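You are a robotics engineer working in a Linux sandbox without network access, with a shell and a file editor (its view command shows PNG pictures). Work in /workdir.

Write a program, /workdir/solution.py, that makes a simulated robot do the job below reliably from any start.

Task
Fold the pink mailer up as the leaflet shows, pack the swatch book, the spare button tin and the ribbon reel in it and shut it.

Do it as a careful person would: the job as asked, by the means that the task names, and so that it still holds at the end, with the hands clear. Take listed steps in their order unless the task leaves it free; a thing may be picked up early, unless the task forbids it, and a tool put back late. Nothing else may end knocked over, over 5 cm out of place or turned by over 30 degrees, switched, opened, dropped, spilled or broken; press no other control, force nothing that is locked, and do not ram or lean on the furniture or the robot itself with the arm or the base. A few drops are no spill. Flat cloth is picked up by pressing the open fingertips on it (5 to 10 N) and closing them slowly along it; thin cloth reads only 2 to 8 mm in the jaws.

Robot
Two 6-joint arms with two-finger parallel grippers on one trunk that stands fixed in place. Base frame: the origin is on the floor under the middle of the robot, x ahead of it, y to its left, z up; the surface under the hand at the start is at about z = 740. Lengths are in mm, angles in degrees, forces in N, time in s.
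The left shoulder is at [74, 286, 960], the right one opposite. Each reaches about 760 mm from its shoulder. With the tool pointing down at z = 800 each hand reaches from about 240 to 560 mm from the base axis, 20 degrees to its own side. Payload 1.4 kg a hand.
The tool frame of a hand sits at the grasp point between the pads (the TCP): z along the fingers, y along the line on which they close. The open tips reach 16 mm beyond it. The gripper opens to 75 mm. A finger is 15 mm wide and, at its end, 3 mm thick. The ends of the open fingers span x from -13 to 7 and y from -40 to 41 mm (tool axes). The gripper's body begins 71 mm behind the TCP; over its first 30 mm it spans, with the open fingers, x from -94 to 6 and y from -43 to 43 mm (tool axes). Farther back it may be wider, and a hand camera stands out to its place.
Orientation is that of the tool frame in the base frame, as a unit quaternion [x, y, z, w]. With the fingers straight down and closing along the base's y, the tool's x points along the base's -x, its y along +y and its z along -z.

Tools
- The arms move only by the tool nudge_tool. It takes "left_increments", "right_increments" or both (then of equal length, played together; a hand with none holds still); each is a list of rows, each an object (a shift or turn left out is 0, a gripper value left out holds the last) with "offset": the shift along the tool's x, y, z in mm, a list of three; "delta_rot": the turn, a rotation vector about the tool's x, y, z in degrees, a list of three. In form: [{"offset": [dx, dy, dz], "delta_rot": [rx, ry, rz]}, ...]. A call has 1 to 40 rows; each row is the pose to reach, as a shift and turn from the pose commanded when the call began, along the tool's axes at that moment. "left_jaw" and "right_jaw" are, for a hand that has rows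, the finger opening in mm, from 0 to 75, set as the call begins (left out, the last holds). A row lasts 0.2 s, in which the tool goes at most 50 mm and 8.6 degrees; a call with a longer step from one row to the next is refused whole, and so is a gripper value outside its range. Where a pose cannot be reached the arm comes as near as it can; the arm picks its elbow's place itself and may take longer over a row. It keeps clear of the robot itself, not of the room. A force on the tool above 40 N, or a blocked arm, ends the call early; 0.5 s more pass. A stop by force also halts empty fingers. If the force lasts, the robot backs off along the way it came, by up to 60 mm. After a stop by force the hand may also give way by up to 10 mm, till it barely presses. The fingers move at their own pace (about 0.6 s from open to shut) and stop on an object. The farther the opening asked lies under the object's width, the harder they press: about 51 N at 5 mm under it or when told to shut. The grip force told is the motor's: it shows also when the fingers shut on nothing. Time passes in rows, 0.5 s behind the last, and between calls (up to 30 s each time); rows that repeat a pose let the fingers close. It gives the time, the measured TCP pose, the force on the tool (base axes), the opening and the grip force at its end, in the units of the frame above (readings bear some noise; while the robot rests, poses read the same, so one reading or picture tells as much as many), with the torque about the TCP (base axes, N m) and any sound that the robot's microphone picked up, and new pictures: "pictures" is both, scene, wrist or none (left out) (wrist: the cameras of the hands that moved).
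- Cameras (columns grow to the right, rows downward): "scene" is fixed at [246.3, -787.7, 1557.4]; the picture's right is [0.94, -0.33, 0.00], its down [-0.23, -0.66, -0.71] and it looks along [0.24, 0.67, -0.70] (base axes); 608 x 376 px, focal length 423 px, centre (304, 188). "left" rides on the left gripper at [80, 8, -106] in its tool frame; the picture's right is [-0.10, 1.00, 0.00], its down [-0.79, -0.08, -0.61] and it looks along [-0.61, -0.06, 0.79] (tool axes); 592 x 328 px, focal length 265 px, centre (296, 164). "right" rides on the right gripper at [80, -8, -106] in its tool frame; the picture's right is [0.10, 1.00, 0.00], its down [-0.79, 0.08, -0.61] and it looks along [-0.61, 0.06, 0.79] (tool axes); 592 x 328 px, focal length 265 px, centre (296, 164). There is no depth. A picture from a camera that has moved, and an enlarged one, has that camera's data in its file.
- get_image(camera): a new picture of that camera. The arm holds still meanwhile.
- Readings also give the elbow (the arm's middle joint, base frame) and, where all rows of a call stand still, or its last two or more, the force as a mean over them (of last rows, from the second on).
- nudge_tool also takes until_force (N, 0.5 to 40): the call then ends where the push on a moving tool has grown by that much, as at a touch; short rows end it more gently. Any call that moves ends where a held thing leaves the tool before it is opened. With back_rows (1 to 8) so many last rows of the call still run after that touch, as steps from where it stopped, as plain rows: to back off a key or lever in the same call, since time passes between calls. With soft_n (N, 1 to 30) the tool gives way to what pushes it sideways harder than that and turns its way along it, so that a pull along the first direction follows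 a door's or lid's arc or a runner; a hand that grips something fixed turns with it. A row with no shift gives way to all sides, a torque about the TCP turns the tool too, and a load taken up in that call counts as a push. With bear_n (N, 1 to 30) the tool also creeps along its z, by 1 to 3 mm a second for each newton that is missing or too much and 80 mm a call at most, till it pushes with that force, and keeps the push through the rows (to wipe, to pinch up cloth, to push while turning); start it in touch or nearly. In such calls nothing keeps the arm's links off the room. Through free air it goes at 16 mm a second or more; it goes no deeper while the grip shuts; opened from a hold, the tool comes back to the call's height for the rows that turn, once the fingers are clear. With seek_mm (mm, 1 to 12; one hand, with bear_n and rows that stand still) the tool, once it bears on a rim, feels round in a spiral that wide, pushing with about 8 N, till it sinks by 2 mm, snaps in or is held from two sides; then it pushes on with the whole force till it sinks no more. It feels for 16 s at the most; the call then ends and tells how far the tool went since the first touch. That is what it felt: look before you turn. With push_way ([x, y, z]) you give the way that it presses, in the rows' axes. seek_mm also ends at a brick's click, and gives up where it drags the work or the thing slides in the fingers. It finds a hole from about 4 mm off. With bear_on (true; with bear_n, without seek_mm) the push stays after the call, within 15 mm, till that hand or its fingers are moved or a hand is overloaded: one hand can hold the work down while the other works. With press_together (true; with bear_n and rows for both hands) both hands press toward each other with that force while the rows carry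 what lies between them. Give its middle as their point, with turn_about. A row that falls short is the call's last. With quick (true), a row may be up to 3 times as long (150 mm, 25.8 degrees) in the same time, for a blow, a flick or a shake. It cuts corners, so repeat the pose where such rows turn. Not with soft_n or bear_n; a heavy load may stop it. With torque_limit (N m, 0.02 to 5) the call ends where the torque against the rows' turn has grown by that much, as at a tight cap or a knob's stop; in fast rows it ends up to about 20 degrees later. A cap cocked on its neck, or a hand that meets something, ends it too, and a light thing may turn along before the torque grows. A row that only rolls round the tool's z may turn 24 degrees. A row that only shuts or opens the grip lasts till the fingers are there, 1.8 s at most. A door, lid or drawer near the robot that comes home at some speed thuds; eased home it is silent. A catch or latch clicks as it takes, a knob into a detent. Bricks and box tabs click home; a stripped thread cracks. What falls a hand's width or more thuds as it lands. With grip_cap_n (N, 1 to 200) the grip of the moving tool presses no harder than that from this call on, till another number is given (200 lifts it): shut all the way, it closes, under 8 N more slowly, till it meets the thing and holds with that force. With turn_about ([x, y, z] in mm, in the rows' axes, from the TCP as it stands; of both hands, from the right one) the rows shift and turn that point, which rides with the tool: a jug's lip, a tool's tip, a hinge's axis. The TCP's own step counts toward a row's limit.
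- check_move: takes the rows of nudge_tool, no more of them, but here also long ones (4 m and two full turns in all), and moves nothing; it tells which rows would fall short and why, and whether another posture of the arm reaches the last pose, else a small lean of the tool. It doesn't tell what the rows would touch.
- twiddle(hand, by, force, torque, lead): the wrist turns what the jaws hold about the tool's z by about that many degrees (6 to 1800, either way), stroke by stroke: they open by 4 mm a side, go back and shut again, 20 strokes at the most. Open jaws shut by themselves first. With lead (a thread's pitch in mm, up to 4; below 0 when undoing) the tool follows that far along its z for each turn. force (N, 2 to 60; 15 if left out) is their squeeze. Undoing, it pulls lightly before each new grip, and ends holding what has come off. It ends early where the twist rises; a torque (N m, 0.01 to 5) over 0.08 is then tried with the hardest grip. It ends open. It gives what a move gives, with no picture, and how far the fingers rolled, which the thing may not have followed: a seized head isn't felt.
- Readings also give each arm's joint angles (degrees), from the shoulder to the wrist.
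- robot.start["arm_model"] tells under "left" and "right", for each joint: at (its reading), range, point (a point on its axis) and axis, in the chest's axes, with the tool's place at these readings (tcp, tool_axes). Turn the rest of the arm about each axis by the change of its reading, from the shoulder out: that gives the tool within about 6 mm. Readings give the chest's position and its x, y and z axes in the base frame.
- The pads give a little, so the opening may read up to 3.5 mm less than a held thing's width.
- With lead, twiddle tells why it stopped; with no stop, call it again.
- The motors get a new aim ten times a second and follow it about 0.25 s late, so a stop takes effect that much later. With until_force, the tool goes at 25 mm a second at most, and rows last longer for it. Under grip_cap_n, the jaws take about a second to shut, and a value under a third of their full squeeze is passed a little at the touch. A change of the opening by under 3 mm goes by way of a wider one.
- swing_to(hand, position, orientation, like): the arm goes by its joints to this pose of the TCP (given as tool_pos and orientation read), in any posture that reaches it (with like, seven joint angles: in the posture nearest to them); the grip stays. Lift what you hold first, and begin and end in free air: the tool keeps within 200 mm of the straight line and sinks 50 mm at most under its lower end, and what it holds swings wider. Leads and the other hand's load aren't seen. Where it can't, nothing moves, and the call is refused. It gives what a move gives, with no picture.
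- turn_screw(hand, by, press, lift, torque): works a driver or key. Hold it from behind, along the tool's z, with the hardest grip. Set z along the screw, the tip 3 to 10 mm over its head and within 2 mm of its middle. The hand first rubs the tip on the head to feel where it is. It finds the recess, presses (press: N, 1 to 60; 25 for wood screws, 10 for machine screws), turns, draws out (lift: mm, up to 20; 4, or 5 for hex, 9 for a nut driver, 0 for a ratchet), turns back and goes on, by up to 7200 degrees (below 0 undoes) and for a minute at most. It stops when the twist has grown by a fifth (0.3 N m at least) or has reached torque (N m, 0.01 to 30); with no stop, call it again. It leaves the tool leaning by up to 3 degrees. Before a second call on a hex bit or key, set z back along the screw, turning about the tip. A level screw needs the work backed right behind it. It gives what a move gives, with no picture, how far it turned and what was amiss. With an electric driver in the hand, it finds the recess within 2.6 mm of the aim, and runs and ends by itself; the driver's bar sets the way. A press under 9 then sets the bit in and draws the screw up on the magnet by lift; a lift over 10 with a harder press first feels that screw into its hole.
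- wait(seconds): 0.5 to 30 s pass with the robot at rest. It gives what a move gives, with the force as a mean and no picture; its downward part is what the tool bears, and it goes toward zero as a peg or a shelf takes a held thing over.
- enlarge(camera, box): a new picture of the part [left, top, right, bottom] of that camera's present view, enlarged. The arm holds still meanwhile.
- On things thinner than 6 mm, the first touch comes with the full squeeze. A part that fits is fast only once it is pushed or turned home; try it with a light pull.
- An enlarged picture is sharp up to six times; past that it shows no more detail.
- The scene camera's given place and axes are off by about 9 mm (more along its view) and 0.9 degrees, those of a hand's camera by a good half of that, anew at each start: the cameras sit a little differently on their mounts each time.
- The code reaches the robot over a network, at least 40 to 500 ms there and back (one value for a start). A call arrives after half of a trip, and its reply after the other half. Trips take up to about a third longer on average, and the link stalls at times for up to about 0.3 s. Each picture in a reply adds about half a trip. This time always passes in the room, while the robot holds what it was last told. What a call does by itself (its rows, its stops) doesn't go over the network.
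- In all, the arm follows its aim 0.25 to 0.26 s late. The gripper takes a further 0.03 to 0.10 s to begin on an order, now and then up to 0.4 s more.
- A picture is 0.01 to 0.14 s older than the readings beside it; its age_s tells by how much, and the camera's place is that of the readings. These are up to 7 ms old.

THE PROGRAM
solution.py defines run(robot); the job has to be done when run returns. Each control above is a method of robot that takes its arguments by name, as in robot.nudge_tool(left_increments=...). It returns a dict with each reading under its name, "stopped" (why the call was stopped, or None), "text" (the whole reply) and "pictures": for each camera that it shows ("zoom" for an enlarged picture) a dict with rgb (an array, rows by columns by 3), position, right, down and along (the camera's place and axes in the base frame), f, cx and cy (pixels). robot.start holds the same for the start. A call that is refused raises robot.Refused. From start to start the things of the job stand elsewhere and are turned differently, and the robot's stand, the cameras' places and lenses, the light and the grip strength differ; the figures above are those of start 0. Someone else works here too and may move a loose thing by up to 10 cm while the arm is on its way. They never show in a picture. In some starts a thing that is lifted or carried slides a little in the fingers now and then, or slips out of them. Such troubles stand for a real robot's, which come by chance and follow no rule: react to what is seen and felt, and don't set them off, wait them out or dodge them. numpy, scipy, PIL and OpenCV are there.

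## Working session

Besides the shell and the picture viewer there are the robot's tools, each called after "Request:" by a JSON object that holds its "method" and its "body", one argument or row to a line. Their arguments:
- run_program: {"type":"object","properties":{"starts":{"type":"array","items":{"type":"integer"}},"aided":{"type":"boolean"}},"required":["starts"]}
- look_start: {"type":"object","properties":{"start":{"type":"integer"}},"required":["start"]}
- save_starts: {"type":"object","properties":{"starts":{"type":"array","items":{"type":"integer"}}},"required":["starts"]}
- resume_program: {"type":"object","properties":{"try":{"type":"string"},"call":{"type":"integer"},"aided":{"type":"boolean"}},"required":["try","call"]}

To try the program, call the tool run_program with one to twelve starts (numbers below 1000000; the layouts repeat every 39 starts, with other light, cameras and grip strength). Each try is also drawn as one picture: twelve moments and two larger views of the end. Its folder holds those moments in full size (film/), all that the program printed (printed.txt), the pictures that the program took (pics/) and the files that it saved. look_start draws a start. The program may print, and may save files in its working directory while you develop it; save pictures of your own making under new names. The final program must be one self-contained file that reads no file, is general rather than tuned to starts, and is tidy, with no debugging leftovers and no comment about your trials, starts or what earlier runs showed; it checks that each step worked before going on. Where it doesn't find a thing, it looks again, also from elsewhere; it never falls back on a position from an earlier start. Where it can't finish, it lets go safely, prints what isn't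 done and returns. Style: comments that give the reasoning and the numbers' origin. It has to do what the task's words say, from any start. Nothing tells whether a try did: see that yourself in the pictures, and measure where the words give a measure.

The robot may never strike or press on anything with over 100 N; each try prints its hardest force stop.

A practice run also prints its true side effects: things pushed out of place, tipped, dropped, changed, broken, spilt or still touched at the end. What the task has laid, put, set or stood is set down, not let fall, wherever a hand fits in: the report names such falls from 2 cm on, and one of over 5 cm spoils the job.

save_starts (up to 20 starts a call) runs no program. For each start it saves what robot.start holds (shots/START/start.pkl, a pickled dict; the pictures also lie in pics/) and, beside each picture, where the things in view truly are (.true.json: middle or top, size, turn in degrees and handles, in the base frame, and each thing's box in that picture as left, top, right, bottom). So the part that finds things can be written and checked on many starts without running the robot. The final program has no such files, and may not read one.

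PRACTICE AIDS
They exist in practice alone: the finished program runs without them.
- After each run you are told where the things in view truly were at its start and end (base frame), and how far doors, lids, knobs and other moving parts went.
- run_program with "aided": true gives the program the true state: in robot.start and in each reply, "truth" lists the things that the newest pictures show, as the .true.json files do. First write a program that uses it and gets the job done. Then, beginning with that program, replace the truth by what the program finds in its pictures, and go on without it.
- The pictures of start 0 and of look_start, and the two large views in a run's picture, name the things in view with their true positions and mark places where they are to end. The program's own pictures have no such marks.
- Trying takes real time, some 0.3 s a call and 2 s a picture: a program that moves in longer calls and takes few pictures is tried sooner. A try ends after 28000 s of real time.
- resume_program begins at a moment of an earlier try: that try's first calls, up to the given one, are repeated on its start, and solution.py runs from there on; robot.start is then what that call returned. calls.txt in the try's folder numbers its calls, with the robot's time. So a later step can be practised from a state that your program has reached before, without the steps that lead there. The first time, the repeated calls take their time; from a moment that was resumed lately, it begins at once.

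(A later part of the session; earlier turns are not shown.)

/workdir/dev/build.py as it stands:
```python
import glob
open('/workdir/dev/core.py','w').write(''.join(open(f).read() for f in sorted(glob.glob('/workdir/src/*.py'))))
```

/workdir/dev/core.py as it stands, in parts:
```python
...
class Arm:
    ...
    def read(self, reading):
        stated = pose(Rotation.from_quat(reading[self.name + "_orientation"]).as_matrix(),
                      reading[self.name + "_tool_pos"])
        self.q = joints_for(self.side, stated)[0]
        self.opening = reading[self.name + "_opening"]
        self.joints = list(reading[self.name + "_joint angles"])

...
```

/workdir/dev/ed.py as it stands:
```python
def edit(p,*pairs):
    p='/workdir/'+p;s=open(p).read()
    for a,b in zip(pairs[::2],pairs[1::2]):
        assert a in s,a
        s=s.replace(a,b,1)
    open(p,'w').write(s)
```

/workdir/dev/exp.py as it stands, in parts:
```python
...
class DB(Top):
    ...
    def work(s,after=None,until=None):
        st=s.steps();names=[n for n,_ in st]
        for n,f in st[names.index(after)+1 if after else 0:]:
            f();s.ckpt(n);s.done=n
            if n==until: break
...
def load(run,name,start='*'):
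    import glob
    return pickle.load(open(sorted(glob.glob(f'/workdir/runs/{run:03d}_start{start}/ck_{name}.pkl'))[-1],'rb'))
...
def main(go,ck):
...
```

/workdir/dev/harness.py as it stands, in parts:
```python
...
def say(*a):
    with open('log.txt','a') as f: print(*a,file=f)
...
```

```bash
cd /workdir && sed -n 260,500p src/f_ops.py
```

```text
        self.move(arm, *(shove(angle) for angle in (150, 120, 90, 60)), at((165, 10, 60), 90, (40, -10)), step=12)

    def fold_front_ear(self, arm):
        at = self.side(arm)

        def nose(angle, force=0, out=38):
            angles = {"front": 90, "front ear R": angle}
            return (at(point_on("front ear R", angles, out, -98.5, -4), 95, (32, 12)),
                    force * at.force(*normal_of("front ear R", angles)))

        self.move(arm, at((175, -60, 70), 95, (32, 12)), at((165, -85, 50), 95, (32, 12)), nose(-30, 0, 45), jaw=0)
        self.move(arm, nose(0, 1), *(nose(angle, 2) for angle in range(20, 161, 20)), step=7)
        self.see((90, 0, 30), 150)
        self.move(arm, *(nose(angle) for angle in (130, 100, 60)), at((160, -30, 90), 95, (32, 12)), step=12)

    def draw_lid(self, arm):
        at = self.side(arm)

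        def hook(angle, x, force=0):
            angles = {"back": angle}
            return (at(point_on("back", angles, 135, x, -4), -60, (50, -5)), force * at.force(*normal_of("back", angles)))

        self.move(arm, at((185, -20, 100), 0, (40, 0)), hook(80, 175), hook(57, 170), hook(57, 125), jaw=0)
        self.move(arm, hook(75, 125), hook(95, 125, 0.5), step=12)
        self.see((90, 0, 30), 150)
        self.move(arm, hook(78, 125), hook(76, 175), step=8)

    def under_flap(self, arm, outer, top, out, lean, jaw=0, force=0):
        at, angles = self.side(arm), {"outer R": outer, "top R": top}
        return (at(point_on("top R", angles, out, -22, -2), 0, (lean, -18), (0, jaw / 2 + 2)),
                force * at.force(*normal_of("top R", angles)))

    def start_side(self, arm):
        at, other = self.side(arm), self.other(arm)
        self.move(arm, at((230, -20, 80), 0, (50, 0)), at((275, -28, 12), 0, (52, -8)), jaw=0)
        self.move(other, other.anchor, shifted(other.anchor, 32 * EZ), step=8)
        self.move(arm, at((226, -28, 8), 0, (52, -8)), step=10)
        self.move(other, other.anchor, step=8)
        self.press(other)
        self.move(arm, *(self.under_flap(arm, angle, 0, 58, 50, 0, 1.3) for angle in (15, 30, 45, 55)), step=10)
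        self.see((90, 0, 30), 200)
        self.move(arm, *(self.under_flap(arm, angle, 0, out, 50) for angle, out in ((35, 58), (20, 62), (15, 105))), step=14)
        self.move(arm, at((270, -35, 130), 0, (45, 0)))

    def roll_side(self, arm):
        at = self.side(arm)

        def nose(*values):
            return self.under_flap(arm, *values)

        self.move(arm, at((270, -35, 130), 0, (45, 0)), nose(12, 0, 105, 50), nose(12, 0, 58, 50), jaw=0)
        self.move(arm, *(nose(angle, 0, 58, 50, 0, 1) for angle in (30, 45, 60)), step=10)
        self.move(arm, nose(60, 0, 58, 45, 68, 1), jaw=68, step=12)
        self.move(arm, nose(75, 0, 56, 40, 68, 1), nose(90, 5, 54, 35, 68, 1.5), step=10)
        self.move(arm, nose(90, 25, 52, 28, 68, 3), nose(90, 50, 50, 18, 68, 3), step=8)
        self.move(arm, nose(90, 75, 46, 6, 68, 3), nose(90, 95, 45, 0, 68, 3), step=8)
        self.see((90, 0, 30), 200)
        self.move(arm, self.fork(arm, 113, 62, 68, 3), step=6)
        if at.tip(arm)[2] < 69:
            self.roll_down(arm)
        self.grip(arm, max(24, arm.opening))
        self.move(arm, self.fork(arm, 102, 105, arm.jaw))
        if self.clicks() < 2:
            self.press_strip(arm)

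    def fork(self, arm, x, z, jaw, force=0):
        """The open fingers astride a side wall, the outer one at x."""
        return self.side(arm)((x, -22, z), 0, (0, -18), (0, -jaw / 2)), (0, 0, -force)

    def roll_down(self, arm):
        for jaw, x, z, force in ((54, 99, 57, 3), (42, 95, 48, 3), (33, 95, 43, 3), (24, 95, 41, 2), (15, 95, 40, 0)):
            self.move(arm, self.fork(arm, x, z, jaw, force), jaw=jaw, step=6)
        self.see((90, 0, 30), 200)
        for jaw in (8.8, 9.5, 9.2, 9.8):
            self.move(arm, self.fork(arm, 95, 42, jaw), jaw=jaw, rest=3)
            if arm.opening < 10.5 and self.clicks() < 2:
                self.move(arm, self.fork(arm, 95, 29, jaw), step=3, rest=1)
            self.see((90, 0, 30), 200)
            slid = self.side(arm).tip(arm)[2] < 34
            self.move(arm, arm.pose, step=6)
            if slid or self.clicks() >= 2:
                break
            self.grip(arm, arm.opening + 3.5)

    def press_strip(self, arm):
        at = self.side(arm)
        self.move(arm, at((88, -5, 100), 90, (-3, -18)), jaw=0)
        self.move(arm, at((88, -5, 82), 90, (-3, -18)), step=10)
        self.move(arm, at((88, -5, 73), 90, (-3, -18)), step=4, push=(0, 0, -16), rest=1)
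        self.see((90, 0, 30), 200)
        self.let_up(arm, 35)

    def clicks(self):
        return " ".join(self.sounds).count("click")

    def drop_handle(self, arm):
        self.move(arm, arm.anchor, step=7)
        arm.anchor = None
        self.grip(arm, 45)
        self.move(arm, self.handle(arm, 45), self.side(arm)((130, -70, 130), 70, (35, 0)))

    def swap_hold(self, arm):
        self.move(arm, self.side(arm)((110, -70, 130), 90, (33, 0)))
        self.take_handle(arm)
        self.drop_handle(self.other(arm))
        self.press(arm)
        self.look(self.other(arm))

    def fold_ears(self, arm):
        self.insist(self.fold_back_ear, arm, "back ear " + arm.end, 78, 65)
        self.insist(self.fold_front_ear, arm, "front ear " + arm.end, 78, 65)

    def fold_side(self, arm):
        outer, top, inner = (f"{name} {arm.end}" for name in ("outer", "top", "inner"))
        self.insist(self.start_side, arm, outer, 16, 14)
        if arm is self.left:
            self.insist(self.draw_lid, arm, "back", 79, 76)
        self.sounds.clear()
        for _ in range(4):
            self.attempt(self.roll_side, arm)
            if self.clicks() >= 2:
                self.angles.update({outer: 90, top: 81, inner: 99})
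                self.look(arm)
                return
        raise Trouble(f"the tabs of the {arm.name} wall did not lock")

    def fold_sides(self):
        left, right = self.left, self.right
        self.fold_ears(right)
        self.swap_hold(right)
        self.ckpt("swap1")
        self.fold_ears(left)
        self.fold_side(left)
        self.swap_hold(left)
        self.ckpt("swap2")
        self.fold_side(right)
        self.drop_handle(left)
        self.look(left)
        for arm in (left, right):
            self.park(arm)

    def fold_wing(self, arm):
        at = self.side(arm)

        def nose(angle, force=0, out=54):
            angles = {"back": 83.5, "lid": np.interp(angle, [0, 20, 60, 100], [0, 10, 4, 0]), "wing R": angle}
            lean = np.interp(angle, [0, 70, 172], [55, 52, 36]), np.interp(angle, [0, 70, 172], [0, -22, -48])
            return (at(point_on("wing R", angles, out, 190, -4), 45, lean),
                    force * at.force(*normal_of("wing R", angles)))

        self.move(arm, at((185, 20, 135), 45, (55, 0)), at((175, 90, 132), 45, (55, 0)), nose(-15), jaw=0)
        self.move(arm, nose(0, 1), nose(20, 3), nose(40, 3), step=7)
        self.see((60, 50, 100), 200)
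        self.move(arm, *(nose(angle, 2) for angle in range(60, 161, 20)), nose(175, 2.5), step=8)
        self.see((60, 50, 100), 200)
        self.move(arm, *(nose(angle) for angle in (150, 120, 90, 65)), at((160, 0, 140), 45, (52, -22)), step=12)

    def fold_tuck(self, arm):
        at = self.side(arm)

        def hand(angle, out=30, force=0):
            angles = {"back": 83.5, "tuck": angle}
            return (at.turned(point_on("tuck", angles, out, 25 + (out - 30) * 0.7, 0),
                              rot([angle - 6.5, 0, 0]) @ rot([0, 35, 0]) @ rot([0, 0, 90]), (0, 0)),
                    at.force(0, force, 0))

        angle, beside = self.angles.get("tuck", 0), at((170, 30, 245), 90, (40, 0))
        self.move(arm, beside, hand(angle, 78), jaw=45)
        self.move(arm, hand(angle), step=10)
        if self.pinch(arm):
            self.move(arm, *(hand(turn, 30, 2 if turn < 50 else 1.3) for turn in (20, 40, 60, 80, 96) if turn > angle),
                      turn=4)
            self.see((0, 50, 150), 200)
            angle = 50
            self.move(arm, hand(75), hand(angle))
        self.grip(arm, 30)
        self.move(arm, hand(angle, 90), beside)

    def fold_flaps(self):
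        left, right = self.left, self.right
        self.move(left, self.side(left)((130, -70, 130), 70, (35, 0)))
        self.take_handle(left)
        self.press(left)
        self.look(right)
        self.insist(self.fold_wing, right, "wing R", 86, 82)
        self.swap_hold(right)
        self.insist(self.fold_wing, left, "wing L", 86, 82)
        self.slide(right, (360, -40, -50))
        self.ckpt("wings")
        self.insist(self.fold_tuck, left, "tuck", 40, 30)
        self.drop_handle(right)
        self.look(left)

    def shut_lid(self, arm):
        at, other = self.side(arm), self.other(arm)
        self.move(other, self.side(other)((100, -10, 110), 0, (28, -15)), jaw=0)
        self.move(other, self.side(other)((90.5, -5, 82), 0, (28, -15)))
        self.move(other, self.side(other)((90.5, -5, 74.6), 0, (28, -15)), step=5, push=(0, 0, -12))

        def fork(rise, up=0, along=0, across=0, lean=None):
            back = np.interp(rise, [75, 96.5], [91, 83.5])
            angles = {"back": back, "lid": 180 - back - rise}
            axes = rot([82 - rise if lean is None else lean, 0, 0]) @ rot([0, 20, 0])
            tip = point_on("lid", angles, 85, 0, -1.4) + up * axes[:, 2]
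            return (at.turned(tip, axes @ rot([0, 0, 90]), (0, -22)),
                    at.force(*panel_frames(angles)["lid"][:3, :3] @ [0, -along, across]))

        self.move(arm, at((150, 60, 270), 90, (30, 0)), fork(96.5, 95), jaw=44)
        self.move(arm, fork(96.5, 75))
        self.move(arm, fork(96.5, 45), fork(92, 15, 2.5), fork(85, 0, 3.3), step=7)
        self.see((0, 0, 120), 200)
        self.move(arm, *(fork(rise, 0, 3, 2.5) for rise in (75, 65)), turn=3)
        self.see((0, 0, 120), 200)
        self.move(arm, *(fork(rise, 0, 2.5, 1.5) for rise in (55, 45, 38)), turn=3)
        self.see((0, 0, 120), 200)
        self.move(arm, *(fork(rise, 0, 2.5, 1.5) for rise in (32, 27)), turn=2)
        self.see((0, 0, 120), 200)
        self.move(arm, fork(23, 0, 1, 2, 42), fork(17, 0, 0, 2.5, 28), step=5, turn=3)
        self.see((0, 0, 120), 200)
        self.move(arm, fork(8, 0, 0, 3, 20), fork(-2, 0, 0, 7, 15), step=5)
        self.see((0, 0, 120), 200)
        self.move(arm, fork(3, 0, 0, 0, 15), fork(3, 60, 0, 0, 15), step=10)
        self.let_up(other, 60)

    def shut(self):
        self.shut_lid(self.left)
        self.park(self.right)
        self.angles.update(lid=92, tuck=88)
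        self.look(self.left, "lid")
        self.park(self.left)
        if self.angles["back"] + self.angles["lid"] < 170:
            raise Trouble("the lid does not stay shut")
```

```bash
cd /workdir && cat src/g_items.py src/h_push.py
```

```text
# ---------------------------------------------------------------- the three things

# Where each thing goes on the mailer's floor: x, the y at which it is lowered and that to which it is slid, and
# the lean that keeps the gripper's body off the upright lid. The fingers need 51 mm to a side wall, the tuck
# flap 5 mm behind the front wall.
BERTHS = {"swatch book": (-30, 3, 3, 20), "ribbon reel": (30, 20, 29, 32), "spare button tin": (30, -25, -17, 16)}
ASIDE = {1: (300, 520), -1: (320, -440)}    # beyond all that the blank and the hands sweep while they fold


def grasp_of(yaw, lean):
    """The hand in a thing's frame. It leans to its camera's side only, so that both fingertips stay level."""
    return hand_pose((0, 0, 3 + lean / 10), yaw, (-lean * cosd(yaw), -lean * sind(yaw)))


class Packer(Folder):
    def find_things(self, views):
        self.table, self.things = free_table(views, self.box), make_things()
        # A cabinet stands 20 mm beyond the table's left end, a chair 150 mm beyond the right one.
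        for arm, gap in ((self.left, 15), (self.right, 130)):
            arm.wall = gap + np.median(np.where(self.table > 0, arm.side * GRID[..., 1], 0).max(1)[55:95])
        for thing in self.things:
            place, score = thing.search(views, self.table)
            thing.place = thing.refine(views, place)[0] if score > 0.5 else None
        for thing in self.things:
            if thing.place is None:
                self.seek(thing, self.arms.values())
            thing.arm = self.left if thing.place[1, 3] > 0 else self.right

    def seek(self, thing, arms):
        """Look for a thing all over the table."""
        for arm in arms:
            views = []
            for view in self.survey(arm):
                views.append(view)
                place, score = thing.search(views, self.table)
                if score > 0.55:
                    thing.place = thing.refine(views, place)[0]
                    return
        raise Trouble(f"the {thing.name} was not found")

    def clearance(self, hand):
        """How far the hand stays from the mailer and from the leaflet, which leans back by 30 degrees."""
        balls = apply(hand, HAND_BALLS[:, :3])
        rim = rim_at(self.box, self.angles)
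        feet = balls - 0.45 * (balls[:, 2:] - TABLE) * EX
        room = np.where(feet[:, 0] > 450, look_up(self.table, feet), 99)
        return (np.minimum(room, np.linalg.norm(balls[:, None] - rim, axis=2).min(1)) - HAND_BALLS[:, 3]).min()

    def best_grasp(self, thing, place, leans):
        """The grasp that leaves the most room to the arm and the fingers, and its merit (below 0: none will do)."""
        others = [other for other in self.things if other is not thing]
        prints = np.array([[x, y * (thing.width / 2 + 11), TIP] for x in (-20, -7, 6) for y in (-1, 1)])

        def merit(yaw, lean):
            hand = place @ grasp_of(yaw, lean)
            fingers = apply(hand, prints)
            free = min([other.gap(fingers).min() for other in others] + [self.clearance(hand), 15])
            room = min([thing.arm.room(shifted(hand, up * EZ)) for up in (0, 35, 70)] + [12])
            on_card = panel_at(apply(inverse(self.box), fingers)).any() and not self.angles
            return min(free + 3, 2 * room - 4) + 0.3 * (free + room) - lean / 5 - 4 * on_card

        best = max((merit(yaw, lean), yaw, lean) for yaw in range(0, 360, 15 if thing.round else 180) for lean in leans)
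        return grasp_of(*best[1:]), best[0]

    def holds(self, thing):
        return abs(thing.arm.opening - thing.width + 1) < 5

    def take(self, thing, leans):
        """Pick a thing up, after a look from above and one from close by, since it may have been moved meanwhile."""
        for _ in range(8):
            grasp, _ = self.best_grasp(thing, thing.place, leans)
            try:
                if self.close_in(thing, grasp) and self.lift(thing, grasp):
                    return grasp
            except Stopped:
                self.back_off(thing.arm)
            self.find_again(thing)
        raise Trouble(f"the {thing.name} could not be picked up")

    def close_in(self, thing, grasp):
        """Bring the open fingers over a thing, and tell whether it was still there at both looks on the way."""
        arm, views = thing.arm, []
        for approach, height, least, slack in ((self.swing, 70, 0.6, 15), (self.move, 24, 0.5, 10)):
            approach(arm, shifted(thing.place @ grasp, height * EZ), jaw=75, rest=2)
            views.append(self.picture(arm))
            place, score = thing.refine(views[-1:], thing.place)
            if score < least or distance(place, thing.place)[0] > slack:
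                return False
            thing.place = thing.refine(views, thing.place)[0]
        return True

    def lift(self, thing, grasp):
        arm, hand = thing.arm, thing.place @ grasp
        self.move(arm, shifted(hand, 20 * EZ), hand, jaw=thing.width + 20, step=6)
        if arm.pose[2, 3] > hand[2, 3] + 7:         # a finger stands on it
            return False
        self.grip(arm, 0, grip_cap_n=25)
        self.move(arm, shifted(hand, 24 * EZ), step=10)
        return self.holds(thing)

    def find_again(self, thing):
        arm = thing.arm
        self.rise(arm, 20)
        self.grip(arm, 75, grip_cap_n=200)
        self.rise(arm, 130)
        views = [self.picture(arm)]
        place, score = thing.search(views, np.where(np.linalg.norm(GRID - arm.tip, axis=-1) < 300, self.table, 0))
        if score > 0.6:
            thing.place = thing.refine(views, place)[0]
        else:
            self.seek(thing, [arm])

    def free_spot(self, thing):
        """The place nearest to the side of the table where a thing has room and can be taken up again for packing."""
        arm, size = thing.arm, math.hypot(thing.length, thing.width) / 2 if not thing.round else thing.width / 2
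        room = np.min([other.gap(GRID) - 22 for other in self.things if other is not thing] + [self.table], axis=0)
        card = (panel_at(apply(inverse(self.box), GRID)) == 0).astype(np.uint8)
        room = np.minimum(room, CELL * cv2.distanceTransform(card, cv2.DIST_L2, 5) - 10)
        far = np.linalg.norm(GRID[..., :2] - ASIDE[arm.side], axis=-1) + 20 * np.maximum(size + 15 - room, 0)
        return GRID.reshape(-1, 3)[far.argmin(), :2]

    def set_aside(self, thing):
        arm, lean = thing.arm, BERTHS[thing.name][3]
        for _ in range(4):
            grasp = self.take(thing, (0, 12, 24, 36))
            spot = self.free_spot(thing)

            def merit(place):
                room = min(arm.room(between(thing.place, place, share) @ grasp) for share in (0.35, 0.7, 1))
                later = 0 if thing.round else min(self.best_grasp(thing, place, (lean,))[1], 15)
                return 3 * min(room, 8) + later - distance(place, thing.place)[1] / 50

            goal = max((lying(*spot, yaw) for yaw in range(0, 360, 15)), key=merit)
            self.move(arm, shifted(goal @ grasp, 24 * EZ))
            if self.holds(thing):
                self.move(arm, goal @ grasp, step=7)
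                self.grip(arm, thing.width + 18, grip_cap_n=200)
                self.rise(arm, 70)
                thing.place = goal
                return
            self.find_again(thing)
        raise Trouble(f"the {thing.name} could not be moved out of the way")

    def clear_table(self):
        """The things lie where the flat blank has to go, so they are put by the table's sides first."""
        for thing in sorted(self.things, key=lambda thing: -abs(thing.place[1, 3])):
            x, y = thing.place[:2, 3] - ASIDE[thing.arm.side]
            clear = y * thing.arm.side > (-75 if thing.round else -20) and x < 110
            if not clear or self.best_grasp(thing, thing.place, BERTHS[thing.name][3:])[1] < 8:
                self.set_aside(thing)
                self.park(thing.arm)

    def lies_inside(self, thing):
        """Look steeply down into the tray."""
        arm = thing.arm
        beside = self.side(arm)((200, -30, 140), 90, (8, -14))
        self.move(arm, beside, self.side(arm)((62, -12, 125), 90, (8, -12)), jaw=75, rest=2)
        views = [self.picture(arm)]
        self.move(arm, beside)
        return any(thing.refine(views, self.box @ pose(rot([0, 0, yaw]), CARD / 2 * EZ), 72)[1] > 0.45
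                   for yaw in ((0,) if thing.round else range(0, 180, 30)))

    def pack(self, thing):
        arm, (x, y, slid, lean) = thing.arm, BERTHS[thing.name]

        def hand(x, y, height):
            return Place(self.box)((x, y, CARD / 2 + 3 + lean / 10 + height), 0, (0, -lean))

        # It is carried low as far as it can be, and enters the tray near the middle: if it has slid in the
        # fingers, it then meets a wall's face and not its edge.
        beside, over = hand(-210 * arm.side, -20, 22), hand(x, y / 3, 95)
        legs = (([beside], 30), ([hand(-165 * arm.side, -10, 95), over], 30),
                ([hand(x, y / 3, 72), hand(x, y, 25), hand(x, y, 12)], 12), ([hand(x, y, 0), hand(x, slid, 0)], 5))
        for _ in range(4):
            self.take(thing, (lean,))
            for number, (stations, step) in enumerate(legs):
                self.move(arm, *stations, step=step)
                packed = self.holds(thing)
                if not packed:
                    break
            self.grip(arm, thing.width + 8 if packed else 0, grip_cap_n=200)
            if number > 0:
                self.rise(arm, 60)
                self.move(arm, over, hand(-190 * arm.side, -40, 115), step=20)
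                packed = packed or self.lies_inside(thing)
                self.see((0, 0, 0), 150)
            if packed:
                self.park(arm)
                return
            self.find_again(thing)
        raise Trouble(f"the {thing.name} could not be packed")

    def pack_all(self):
        for thing in self.things:
            self.pack(thing)


# ---------------------------------------------------------------- pushing the flat blank into place

# The first folds need both the front wall and the far end of the lid in reach, and the blank clear of the stand.
FIRST_PLACE, FIRST_SLACK = np.array([409, 114, -8]), np.array([13, 25, 5])
STROKE_STEP, STROKE_STEPS = 18, 12


def place_of(box):
    return np.array([box[0, 3], box[1, 3], rotvec(box)[2]])


def moved(places, points):
    """Points of the blank (as complex numbers) when it lies at these places (x, y, yaw)."""
    return places[..., 0] + 1j * places[..., 1] + points * np.exp(1j * np.radians(places[..., 2]))


def plane(points):
    return np.stack([points.real, points.imag, np.full(points.shape, TABLE)], -1)


def make_strokes():
    """Pushes square to the blank's straight edges: the finger's path, and the blank's shift and turn on the way.

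    A sheet that is pushed at r from the middle of its area turns by (r x f) / c^2 for each mm that it goes,
    where c is the mean distance of its area from that middle.
    """
    area = (np.argwhere(PANEL_MAP > 0) - 640) @ [0.5, 0.5j]
    middle = area.mean()
    spread = np.abs(area - middle).mean()
    contacts, fingers, shifts, turns = [], [], [], []
    for point, out in zip(RIM[:, :2] @ [1, 1j], RIM_OUT[:, :2] @ [1, 1j]):
        card = panel_at(plane(point + out * np.array([-2 - 13j, -2 + 13j, 3 - 17j, 3 + 17j, 3, 26 - 17j, 26 + 17j]))) > 0
        if card[:2].all() and not card[2:].any() and all(abs(point - other) > 26 for other in contacts):
            contacts.append(point)
            spin = ((point - middle).conjugate() * -out).imag / spread ** 2 + 1e-9
            pole = middle - 1j * out / spin
            turn = np.exp(1j * np.sign(spin) * STROKE_STEP * np.arange(STROKE_STEPS + 1) / abs(point - pole))
            fingers.append(np.r_[point + 16 * out, pole + (point + 5 * out - pole) * turn[1:]])
            shifts.append(pole * (1 - turn[1:]))
            turns.append(np.angle(turn[1:], deg=True))
    return np.array(fingers), np.array(shifts), np.array(turns)


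class PushPlanner:
    """Searches for the fewest strokes of one finger that bring the blank to its first place."""

    def __init__(self, table, things, goal, arms):
        self.goal = goal
        self.fingers, self.shifts, self.turns = make_strokes()
        loose = np.min([thing.gap(GRID) for thing in things], axis=0)
        far = GRID[..., 0] > 300            # nearer than this, what is not table is the air beyond its edge
        room = np.minimum(np.minimum(np.where(far, table, 99), loose + 8), GRID[..., 0] - 128)
        self.low = np.array([250, -200, -180])
        self.cell = np.array([8, 8, 3])
        places = np.stack(np.mgrid[250:600:8, -200:400:8, -180:180:3], -1)
        self.room = np.full(places.shape[:-1], 99.)
        for point in OUTLINE[::6, :2] @ [1, 1j]:
            self.room = np.minimum(self.room, look_up(room, plane(moved(places, point))))
        # A hand gets its fingertips down to the table within 585 mm of its shoulder, leaning by 30 degrees at most.
        x, y = GRID[..., 0], GRID[..., 1]
        self.reach = {arm.side: (np.hypot(x - 60, y - 300 * arm.side) < 585) & (x > 245) & (arm.side * y > -130)
                      & (arm.side * y < arm.wall - 90) & (table > np.where(far, 55, 14)) & (loose > 35) for arm in arms}

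    def cells(self, places):
        places = np.concatenate([places[..., :2], wrap(places[..., 2:])], -1)
        cells = np.clip(np.round((places - self.low) / self.cell), 0, np.array(self.room.shape) - 1).astype(int)
        return np.ravel_multi_index(np.moveaxis(cells, -1, 0), self.room.shape)

    def off(self, places):
        """How far places are from the first place, in units of its slack."""
        gap = places - self.goal
        return np.abs(np.concatenate([gap[..., :2], wrap(gap[..., 2:])], -1)) / FIRST_SLACK

    def first_stroke(self, place):
        """The first stroke of the best plan: the side of the hand, the finger's path and where the blank ends."""
        least = min(self.room.flat[self.cells(place)] - 4, 14)
        places, costs, firsts, best = place[None], np.zeros(1), None, (np.inf, None)
        reached = np.full(self.room.size, np.inf)
        for _ in range(14):
            here = places[:, None, None]
            shift = moved(here, self.shifts)
            after = np.stack([shift.real, shift.imag, here[..., 2] + self.turns], -1)
            cells, fingers = self.cells(after), plane(moved(here, self.fingers))
            room = self.room.flat[cells]
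            hands = {side: np.logical_and.accumulate(look_up(reach, fingers), -1)[..., 1:]
                     for side, reach in self.reach.items()}
            allowed = np.logical_and.accumulate(room > least, -1) & (hands[1] | hands[-1])
            cost = costs[:, None, None] + 1 + np.cumsum(0.02 + 0.012 * np.maximum(30 - room, 0), -1)
            chosen = np.argwhere(allowed & (cost < reached[cells]))
            if firsts is None:
                start = hands, fingers[0], after[0]
            firsts = chosen[:, 1:] if firsts is None else firsts[chosen[:, 0]]
            places, costs, cells = (table[tuple(chosen.T)] for table in (after, cost, cells))
            off = self.off(places)
            final = np.where(off.max(1) < 0.6, costs + off.max(1), np.inf)
            if len(final) and final.min() < best[0]:
                best = final.min(), firsts[final.argmin()]
            if not len(final) or best[0] < costs.min() + 1:
                break
            # Keep the most promising plans, but only one in each neighbourhood, so that detours stay among them.
            order = np.argsort(costs + np.linalg.norm(off * FIRST_SLACK / [90, 90, 22], axis=1))
            order = order[np.sort(np.unique(np.round(places[order] / [24, 24, 7]) @ [1, 1e2, 1e4], return_index=True)[1])]
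            places, costs, firsts = (table[order[:1200]] for table in (places, costs, firsts))
            reached[cells[order[:1200]]] = costs
        if best[1] is None:
            raise Trouble("there is no room to push the mailer to where it can be folded")
        (hands, fingers, after), (contact, last) = start, best[1]
        path = fingers[contact, :last + 2]
        side = max((side for side in hands if hands[side][0, contact, last]), key=lambda side: side * path[:, 1].mean())
        return side, path, after[contact, last]


class Pusher(Packer):
    def stroke(self, arm, path):
        """Slide the shut fingertips along the table; 3 N keep them down although the arm's height is 2 mm in doubt."""
        x, y = path[:, :2].mean(0) - [60, 300 * arm.side]
        bearing, inward, ways = math.degrees(math.atan2(y, x)), -unit([x, y]), unit(np.diff(path, axis=0))

        def merit(choice):
            hands = [hand_pose(point, *choice) for point in (path[0], path[-1])]
            room = min(arm.room(shifted(hand, up * EZ)) for hand in hands for up in (0, 45))
            # Where friction bends the soft wrist so that the fingertips dig in, they stick like a pushed stick.
            sinking = [arm.softness(arm.solve(hand)[0])[2] for hand in hands]
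            digging = max(give @ way / give[2] for give, way in zip(sinking, ways[[0, -1]]))
            return (min(room, 12) - np.linalg.norm(choice[1]) / 8 - abs(choice[0] - bearing) / 100
                    - 12 * max(digging - 0.3, 0))

        style = max(((bearing + turn, lean * inward + ahead * ways.mean(0)[:2]) for turn in (-90, -45, 0, 45, 90)
                     for lean in (-10, 0, 12, 22, 32) for ahead in (0, 15)), key=merit)
        hands = [hand_pose(point, *style) for point in path]
        self.swing(arm, shifted(hands[0], 45 * EZ), jaw=0)
        self.move(arm, shifted(hands[0], 10 * EZ))
        self.move(arm, (hands[0], -3 * EZ), *((hand, 2 * way - 3 * EZ) for hand, way in zip(hands[1:], ways)),
                  (shifted(hands[-1], 3 * EZ - 7 * ways[-1]), 0 * EZ), shifted(hands[-1], 22 * EZ - 9 * ways[-1]), step=9)
        self.rise(arm, 45)

    def watch(self, arm):
        self.swing(arm, hand_pose([330, 290 * arm.side, 970], -60 * arm.side, (-8, 24 * arm.side)), jaw=75, rest=2)

    def find_flat(self):
        """Both hands watch the flat blank from its sides."""
        views = [self.picture(arm) for arm in self.arms.values()]
        fit = Fit(views, match_blank(views)[0], {}, {"box": (15, 5), "camera": (0.2, 1)}, (14, 8, 4, 3, 3))
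        if fit.met.sum() < 200 or fit.share < 0.7:
            raise Trouble("the mailer does not lie flat where the hands can see it")
        self.box = fit.box

    def push_into_place(self):
        self.first = np.minimum(FIRST_PLACE, [np.inf, self.left.wall - 512, np.inf])
        planner = PushPlanner(self.table, self.things, self.first, self.arms.values())
        for arm in self.arms.values():
            self.watch(arm)
        for _ in range(30):
            self.find_flat()
            if planner.off(place_of(self.box)).max() < 1:
                return
            side, path, self.expected = planner.first_stroke(place_of(self.box))
            arm = self.left if side > 0 else self.right
            try:
                self.stroke(arm, path)
            except Stopped:
                self.back_off(arm)
            self.watch(arm)
        raise Trouble("the mailer could not be pushed to where it can be folded")


# ---------------------------------------------------------------- the job

class Job(Pusher):
    def steps(self):
        return [("start", self.prepare), ("A", self.push_into_place), ("back", self.fold_back), ("front", self.fold_front),
                ("C", self.bring_round), ("tray", self.fold_sides), ("packed", self.pack_all), ("flaps", self.fold_flaps),
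                ("shut", self.shut)]

    def prepare(self):
        self.find_things(self.calibrate())
        self.clear_table()
```

```bash
cd /workdir && ls runs | tail -30 && cat dev/harness.py && cat dev/lk.py dev/pk.py && ls runs/068_start16 && python3 dev/build.py && cat > solution.py <<'E'
import sys,time
sys.path.insert(0,'/workdir/dev')
from exp import *
def go(B):
    B.work(after='C')
run=main(go,[(68,'C')])
E
```

```text
064_start16
065_start0
065_start10
065_start25
065_start29
065_start33
065_start8
066_start0
067_start11
067_start13
067_start16
067_start18
067_start2
067_start22
067_start25
067_start3
067_start7
067_start9
068_start11
068_start16
068_start18
068_start2
068_start22
068_start25
068_start26
068_start3
068_start32
068_start36
068_start7
068_start9
"""dev harness: logging + checkpoints"""
import pickle,os,sys,glob,time
import numpy as np,cv2
cv2.setNumThreads(1)
from PIL import Image
np.set_printoptions(precision=1,suppress=True,linewidth=220)
def say(*a):
    with open('log.txt','a') as f: print(*a,file=f)
class Proxy:
    def __init__(s,robot,n=0):
        s._r=robot;s.start=robot.start;s.Refused=robot.Refused;s.n=n;s.log={n:robot.start};s.truth={};s._take(robot.start);s.hook=None;s.stops=[];s.views=[];s.looks=[]
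    def _take(s,r):
        for x in r.get('truth') or []: s.truth[x['name'].replace('pink mailer','').strip()]=dict(x,n=s.n)
    def __getattr__(s,name):
        if name.startswith('_'): raise AttributeError(name)
        def f(**k):
            r=getattr(s._r,name)(**k);s.n+=1;s.log[s.n]=dict(r,tool=name,pictures={k:{**p,'rgb':None,'jpg':cv2.imencode('.jpg',p['rgb'],[1,92])[1]} for k,p in (r.get('pictures') or {}).items()});s._take(r)
            return r
        return f
    def save(s): pickle.dump(s.log,open('log.pkl','wb'));pickle.dump(s.stops,open('stops.pkl','wb'));pickle.dump(s.views,open('views.pkl','wb'));pickle.dump(s.looks,open('looks.pkl','wb'))
# lk.py scale cols run/start idx... -> dev/a.png of looks
import sys,pickle
from exp import *
from show import grid,rundir
from PIL import Image
a=sys.argv[1:];sc=float(a[0]);cols=int(a[1]);L=pickle.load(open(rundir(a[2])+'/looks.pkl','rb'));which=int(a[3]);ims=[];names=[]
for i in (map(int,a[4:]) if a[4:] else range(len(L))):
    l=L[i];V=pickle.loads(l['views']);ims.append(Image.fromarray(V[which].rgb.astype('u1')));names.append(f"{i} {l['arm']} {l['hinges']}")
grid(ims,names,'/workdir/dev/a.png',cols,sc)
# pk.py out-scale cols run/start:idx[:cam] ... -> dev/a.png
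import sys,pickle,cv2
from show import *
a=sys.argv[1:];sc=float(a[0]);cols=int(a[1]);ims=[];names=[]
for x in a[2:]:
    r,i,*c=x.split(':');L=pickle.load(open(rundir(r)+'/log.pkl','rb'));c=c[0] if c else ''
    for i in range(int(i.split('-')[0]),int(i.split('-')[-1])+1):
        for k,p in (L.get(i,{}).get('pictures') or {}).items():
            if k.startswith(c): ims.append(Image.fromarray(p['rgb'] if p['rgb'] is not None else cv2.imdecode(p['jpg'],1)));names.append(f'{r} {i} {k}')
grid(ims,names,'/workdir/dev/a.png',cols,sc);print(len(names))
calls.txt
ck_A.pkl
ck_C.pkl
ck_back.pkl
ck_front.pkl
ck_start.pkl
film
film.png
log.pkl
log.txt
looks.pkl
pics
printed.txt
solution.py
stops.pkl
t_A
t_C
t_back
t_front
t_start
views.pkl
```

Request:
{"method": "resume_program", "body": {
  "try": "068_start16",
  "call": 216,
  "aided": true
}}

```text
start 16: the program crashed; ended at 453 s after 0 calls; force stops 0; side effects: mailer front is still touched; picture: runs/069_start16/film.png
truly, at the start (base frame, mm): pink mailer middle [399.0, 109.0, 741.0], turned -14.0 degrees; swatch book middle [300.0, 452.0, 748.0], turned 52.0 degrees; pink mailer inside top [400.0, 113.0, 743.0], turned -14.0 degrees; spare button tin middle [408.0, -145.0, 748.0], turned -2.0 degrees; ribbon reel middle [335.0, -71.0, 748.0], turned -163.0 degrees; pink mailer left front ear middle [264.0, 49.0, 741.0], turned to -0.0 degrees (shut 90.0, open 0.0); pink mailer front wall middle [376.0, 19.0, 741.0], turned to 0.0 degrees (shut 90.0, open 0.0); pink mailer left back ear middle [309.0, 226.0, 741.0], turned to 0.0 degrees (shut 90.0, open 0.0); pink mailer left lid wing middle [338.0, 314.0, 741.0], turned to 0.0 degrees (shut 90.0, open 0.0); pink mailer left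 outer wall middle [273.0, 141.0, 741.0], turned to -0.0 degrees (shut 90.0, open 0.0); pink mailer left wall top middle [234.0, 151.0, 741.0], turned to 0.0 degrees (shut 90.0, open 0.0); pink mailer back wall middle [421.0, 200.0, 741.0], turned to -0.0 degrees (shut 90.0, open 0.0); pink mailer left inner wall middle [196.0, 161.0, 741.0], turned to 0.0 degrees (shut 90.0, open 0.0); pink mailer lid middle [444.0, 288.0, 741.0], turned to -0.0 degrees (shut 90.0, open 0.0); pink mailer right front ear middle [488.0, -8.0, 741.0], turned to -0.0 degrees (shut 90.0, open 0.0); pink mailer tuck flap middle [465.0, 373.0, 741.0], turned to -0.0 degrees (shut 90.0, open 0.0)
truly, at the end (base frame, mm): pink mailer middle [387.0, 4.0, 742.0], turned -89.0 degrees; swatch book middle [307.0, 520.0, 748.0], turned -46.0 degrees; pink mailer inside top [391.0, 4.0, 743.0], turned -89.0 degrees; spare button tin middle [328.0, -438.0, 748.0], turned -3.0 degrees; ribbon reel middle [240.0, -436.0, 748.0], turned 137.0 degrees; pink mailer front wall middle [330.0, 3.0, 778.0], turned to 89.9 degrees (shut 90.0, open 0.0); pink mailer left front ear middle [324.0, 118.0, 777.0], turned to -11.1 degrees (shut 90.0, open 0.0); pink mailer left outer wall middle [385.0, 134.0, 742.0], turned to 0.1 degrees (shut 90.0, open 0.0); pink mailer back wall middle [456.0, 5.0, 776.0], turned to 69.0 degrees (shut 90.0, open 0.0); pink mailer left wall top middle [384.0, 174.0, 742.0], turned to -0.0 degrees (shut 90.0, open 0.0); pink mailer left back ear middle [458.0, 120.0, 773.0], turned to -9.2 degrees (shut 90.0, open 0.0); pink mailer right front ear middle [327.0, -111.0, 777.0], turned to -11.1 degrees (shut 90.0, open 0.0); pink mailer left inner wall middle [384.0, 213.0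, 742.0], turned to -0.0 degrees (shut 90.0, open 0.0); pink mailer left lid wing middle [488.0, 115.0, 860.0], turned to 0.0 degrees (shut 90.0, open 0.0); pink mailer lid middle [490.0, 6.0, 861.0], turned to -1.2 degrees (shut 90.0, open 0.0); pink mailer right outer wall middle [389.0, -126.0, 742.0], turned to 0.4 degrees (shut 90.0, open 0.0)
truly, parts that move: pink mailer left front ear turns from 90 (shut) to 0 (open) degrees: -0 at the start, -28.2 to -0 on the way, -11.1 at the end; pink mailer front wall turns from 90 (shut) to 0 (open) degrees: 0 at the start, 0 to 147.6 on the way, 89.9 at the end; pink mailer left back ear turns from 90 (shut) to 0 (open) degrees: 0 at the start, -29.3 to 0 on the way, -9.2 at the end; pink mailer left lid wing turns from 90 (shut) to 0 (open) degrees: 0 at the start, 0 to 0 on the way, 0 at the end; pink mailer left outer wall turns from 90 (shut) to 0 (open) degrees: -0 at the start, -0 to 0.2 on the way, 0.1 at the end; pink mailer left wall top turns from 90 (shut) to 0 (open) degrees: 0 at the start, 0 to 0 on the way, -0 at the end; pink mailer back wall turns from 90 (shut) to 0 (open) degrees: -0 at the start, -0 to 147.7 on the way, 69 at the end; pink mailer left inner wall turns from 90 (shut) to 0 (open) degrees: 0 at the start, 0 to 0 on the way, -0 at the end
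Traceback (most recent call last):
  File "/workdir/dev/exp.py", line 97, in run
    ck=next((r,n,d.split('start')[-1]) for r,n in ck for d in glob.glob(f'/workdir/runs/{r:03d}_*') if os.path.exists(f'{d}/t_{n}') and abs(float(open(f'{d}/t_{n}').read())-q[1])<.02)
StopIteration
```

```bash
cd /workdir; cat runs/068_start16/t_C; echo; sed -n 212,220p runs/068_start16/calls.txt | cut -c1-200; grep -n CKPT runs/068_start16/log.txt; cat runs/069_start16/calls.txt | tail -3 | cut -c1-200; python3 -c "
import pickle
L=pickle.load(open('runs/068_start16/log.pkl','rb'))
for i in range(212,219): print(i,L[i].get('tool'),L[i].get('time_s'))
"
```

```text
452.0
212 449.7 s nudge_tool
213 452.0 s nudge_tool
214 452.2 s get_image
215 452.5 s enlarge
216 452.8 s enlarge
217 457.5 s nudge_tool
218 459.1 s nudge_tool
219 463.8 s nudge_tool
220 468.4 s nudge_tool
81:CKPT start 114
92:CKPT A 125
132:CKPT back 166
165:CKPT front 200
181:CKPT C 216
214 452.2 s get_image
215 452.5 s enlarge
216 452.8 s enlarge
212 nudge_tool 449.7
213 nudge_tool 452.0
214 get_image None
215 enlarge None
216 enlarge None
217 nudge_tool 457.5
218 nudge_tool 459.1
```

```bash
cd /workdir && python3 - <<'E'
import sys; sys.path.insert(0,'dev')
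from ed import edit
edit('dev/exp.py',"""ck=next((r,n,d.split('start')[-1]) for r,n in ck for d in glob.glob(f'/workdir/runs/{r:03d}_*') if os.path.exists(f'{d}/t_{n}') and abs(float(open(f'{d}/t_{n}').read())-q[1])<.02)""",
"""ck=min((abs(float(open(f'{d}/t_{n}').read())+.4-q[1]),(r,n,d.split('start')[-1])) for r,n in ck for d in glob.glob(f'/workdir/runs/{r:03d}_*') if os.path.exists(f'{d}/t_{n}'))[1];say('resumed',ck)""")
E
cat runs/068_start*/t_C | tr -d '\n' | sed 's/\.\(.\)/.\1 /g'
```

```text
538.8 452.0 435.3 469.4 492.1 528.2 493.3 550.4 539.9 521.3 544.4 
```

Request:
{"method": "resume_program", "body": {
  "try": "068_start16",
  "call": 216,
  "aided": true
}}

```text
start 16: the program crashed; ended at 668 s after 110 calls; force stops 0; side effects: mailer front is still touched; mailer left inner is still touched; picture: runs/070_start16/film.png
truly, at the start (base frame, mm): pink mailer middle [399.0, 109.0, 741.0], turned -14.0 degrees; swatch book middle [300.0, 452.0, 748.0], turned 52.0 degrees; pink mailer inside top [400.0, 113.0, 743.0], turned -14.0 degrees; spare button tin middle [408.0, -145.0, 748.0], turned -2.0 degrees; ribbon reel middle [335.0, -71.0, 748.0], turned -163.0 degrees; pink mailer left front ear middle [264.0, 49.0, 741.0], turned to -0.0 degrees (shut 90.0, open 0.0); pink mailer front wall middle [376.0, 19.0, 741.0], turned to 0.0 degrees (shut 90.0, open 0.0); pink mailer left back ear middle [309.0, 226.0, 741.0], turned to 0.0 degrees (shut 90.0, open 0.0); pink mailer left lid wing middle [338.0, 314.0, 741.0], turned to 0.0 degrees (shut 90.0, open 0.0); pink mailer left outer wall middle [273.0, 141.0, 741.0], turned to -0.0 degrees (shut 90.0, open 0.0); pink mailer left wall top middle [234.0, 151.0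, 741.0], turned to 0.0 degrees (shut 90.0, open 0.0); pink mailer back wall middle [421.0, 200.0, 741.0], turned to -0.0 degrees (shut 90.0, open 0.0); pink mailer left inner wall middle [196.0, 161.0, 741.0], turned to 0.0 degrees (shut 90.0, open 0.0); pink mailer lid middle [444.0, 288.0, 741.0], turned to -0.0 degrees (shut 90.0, open 0.0); pink mailer right front ear middle [488.0, -8.0, 741.0], turned to -0.0 degrees (shut 90.0, open 0.0); pink mailer tuck flap middle [465.0, 373.0, 741.0], turned to -0.0 degrees (shut 90.0, open 0.0)
truly, at the end (base frame, mm): pink mailer middle [386.0, -1.0, 741.0], turned -90.0 degrees; swatch book middle [307.0, 520.0, 748.0], turned -46.0 degrees; pink mailer inside top [390.0, -1.0, 743.0], turned -90.0 degrees; spare button tin middle [328.0, -438.0, 748.0], turned -3.0 degrees; ribbon reel middle [240.0, -436.0, 748.0], turned 137.0 degrees; pink mailer left inner wall middle [386.0, 101.0, 813.0], turned to 63.6 degrees (shut 90.0, open 0.0); pink mailer right front ear middle [355.0, -91.0, 776.0], turned to 90.1 degrees (shut 90.0, open 0.0); pink mailer left front ear middle [355.0, 89.0, 776.0], turned to 89.4 degrees (shut 90.0, open 0.0); pink mailer left wall top middle [386.0, 137.0, 802.0], turned to 53.0 degrees (shut 90.0, open 0.0); pink mailer front wall middle [330.0, -1.0, 778.0], turned to 90.3 degrees (shut 90.0, open 0.0); pink mailer left outer wall middle [386.0, 115.0, 770.0], turned to 50.9 degrees (shut 90.0, open 0.0); pink mailer left back ear middle [422.0, 90.0, 779.0], turned to 88.6 degrees (shut 90.0, open 0.0); pink mailer left lid wing middle [456.0, 108.0, 868.0], turned to 1.4 degrees (shut 90.0, open 0.0); pink mailer right back ear middle [422.0, -90.0, 779.0], turned to 92.1 degrees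 (shut 90.0, open 0.0); pink mailer right outer wall middle [386.0, -131.0, 742.0], turned to 0.2 degrees (shut 90.0, open 0.0); pink mailer lid middle [457.0, -1.0, 869.0], turned to 0.9 degrees (shut 90.0, open 0.0)
truly, parts that move: pink mailer left front ear turns from 90 (shut) to 0 (open) degrees: -0 at the start, -11.1 to 172 on the way, 89.4 at the end; pink mailer front wall turns from 90 (shut) to 0 (open) degrees: 0 at the start, 0 to 91.6 on the way, 90.3 at the end; pink mailer left back ear turns from 90 (shut) to 0 (open) degrees: 0 at the start, -11.3 to 172 on the way, 88.6 at the end; pink mailer left lid wing turns from 90 (shut) to 0 (open) degrees: 0 at the start, 0 to 5.5 on the way, 1.4 at the end; pink mailer left outer wall turns from 90 (shut) to 0 (open) degrees: -0 at the start, -0 to 90.4 on the way, 50.9 at the end; pink mailer left wall top turns from 90 (shut) to 0 (open) degrees: 0 at the start, -0.1 to 92.7 on the way, 53 at the end; pink mailer back wall turns from 90 (shut) to 0 (open) degrees: -0 at the start, -0 to 92.4 on the way, 82.7 at the end; pink mailer left inner wall turns from 90 (shut) to 0 (open) degrees: 0 at the start, 0 to 106.4 on the way, 63.6 at the end
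ols/robot_link.py", line 74, in <module>
  File "/workdir/dev/exp.py", line 99, in run
    try: go(B)
         ~~^^^
  File "solution.py", line 5, in go
    B.work(after='C')
    ~~~~~~^^^^^^^^^^^
  File "/workdir/dev/exp.py", line 54, in work
    f();s.ckpt(n);s.done=n
    ~^^
  File "/workdir/dev/core.py", line 1400, in fold_sides
    self.fold_side(left)
    ~~~~~~~~~~~~~~^^^^^^
  File "/workdir/dev/core.py", line 1387, in fold_side
    self.attempt(self.roll_side, arm)
    ~~~~~~~~~~~~^^^^^^^^^^^^^^^^^^^^^
  File "/workdir/dev/core.py", line 1074, in attempt
    fold(arm)
    ~~~~^^^^^
  File "/workdir/dev/core.py", line 1331, in roll_side
    self.press_strip(arm)
    ~~~~~~~~~~~~~~~~^^^^^
  File "/workdir/dev/core.py", line 1356, in press_strip
    self.move(arm, at((88, -5, 73), 90, (-3, -18)), step=4, push=(0, 0, -16), rest=1)
    ~~~~~~~~~^^^^^^^^^^^^^^^^^^^^^^^^^^^^^^^^^^^^^^^^^^^^^^^^^^^^^^^^^^^^^^^^^^^^^^^^
  File "/workdir/dev/core.py", line 367, in move
    self.play({arm: self.line(arm, stations, step, turn, push)}, None if jaw is None else {arm: jaw}, rest, **options)
    ~~~~~~~~~^^^^^^^^^^^^^^^^^^^^^^^^^^^^^^^^^^^^^^^^^^^^^^^^^^^^^^^^^^^^^^^^^^^^^^^^^^^^^^^^^^^^^^^^^^^^^^^^^^^^^^^^^
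  File "/workdir/dev/exp.py", line 11, in play
    try: return Robot.play(s,rows,jaws,rest,**o)
                ~~~~~~~~~~^^^^^^^^^^^^^^^^^^^^^^
  File "/workdir/dev/core.py", line 346, in play
    self.take_stock(arm)
    ~~~~~~~~~~~~~~~^^^^^
  File "/workdir/dev/core.py", line 363, in take_stock
    self.call("swing_to", hand=arm.name, position=tool[:3, 3].tolist(), like=arm.joints,
    ~~~~~~~~~^^^^^^^^^^^^^^^^^^^^^^^^^^^^^^^^^^^^^^^^^^^^^^^^^^^^^^^^^^^^^^^^^^^^^^^^^^^
              orientation=Rotation.from_matrix(tool[:3, :3]).as_quat().tolist())
              ^^^^^^^^^^^^^^^^^^^^^^^^^^^^^^^^^^^^^^^^^^^^^^^^^^^^^^^^^^^^^^^^^^
  File "/workdir/dev/core.py", line 276, in call
    reply = getattr(self.robot, tool)(**arguments)
  File "/workdir/dev/harness.py", line 17, in f
    r=getattr(s._r,name)(**k);s.n+=1;s.log[s.n]=dict(r,tool=name,pictures={k:{**p,'rgb':None,'jpg':cv2.imencode('.jpg',p['rgb'],[1,92])[1]} for k,p in (r.get('pictures') or {}).items()});s._take(r)
           ~~~~~~~~~~~~^^
Refused: it found no way there; nothing moved
```

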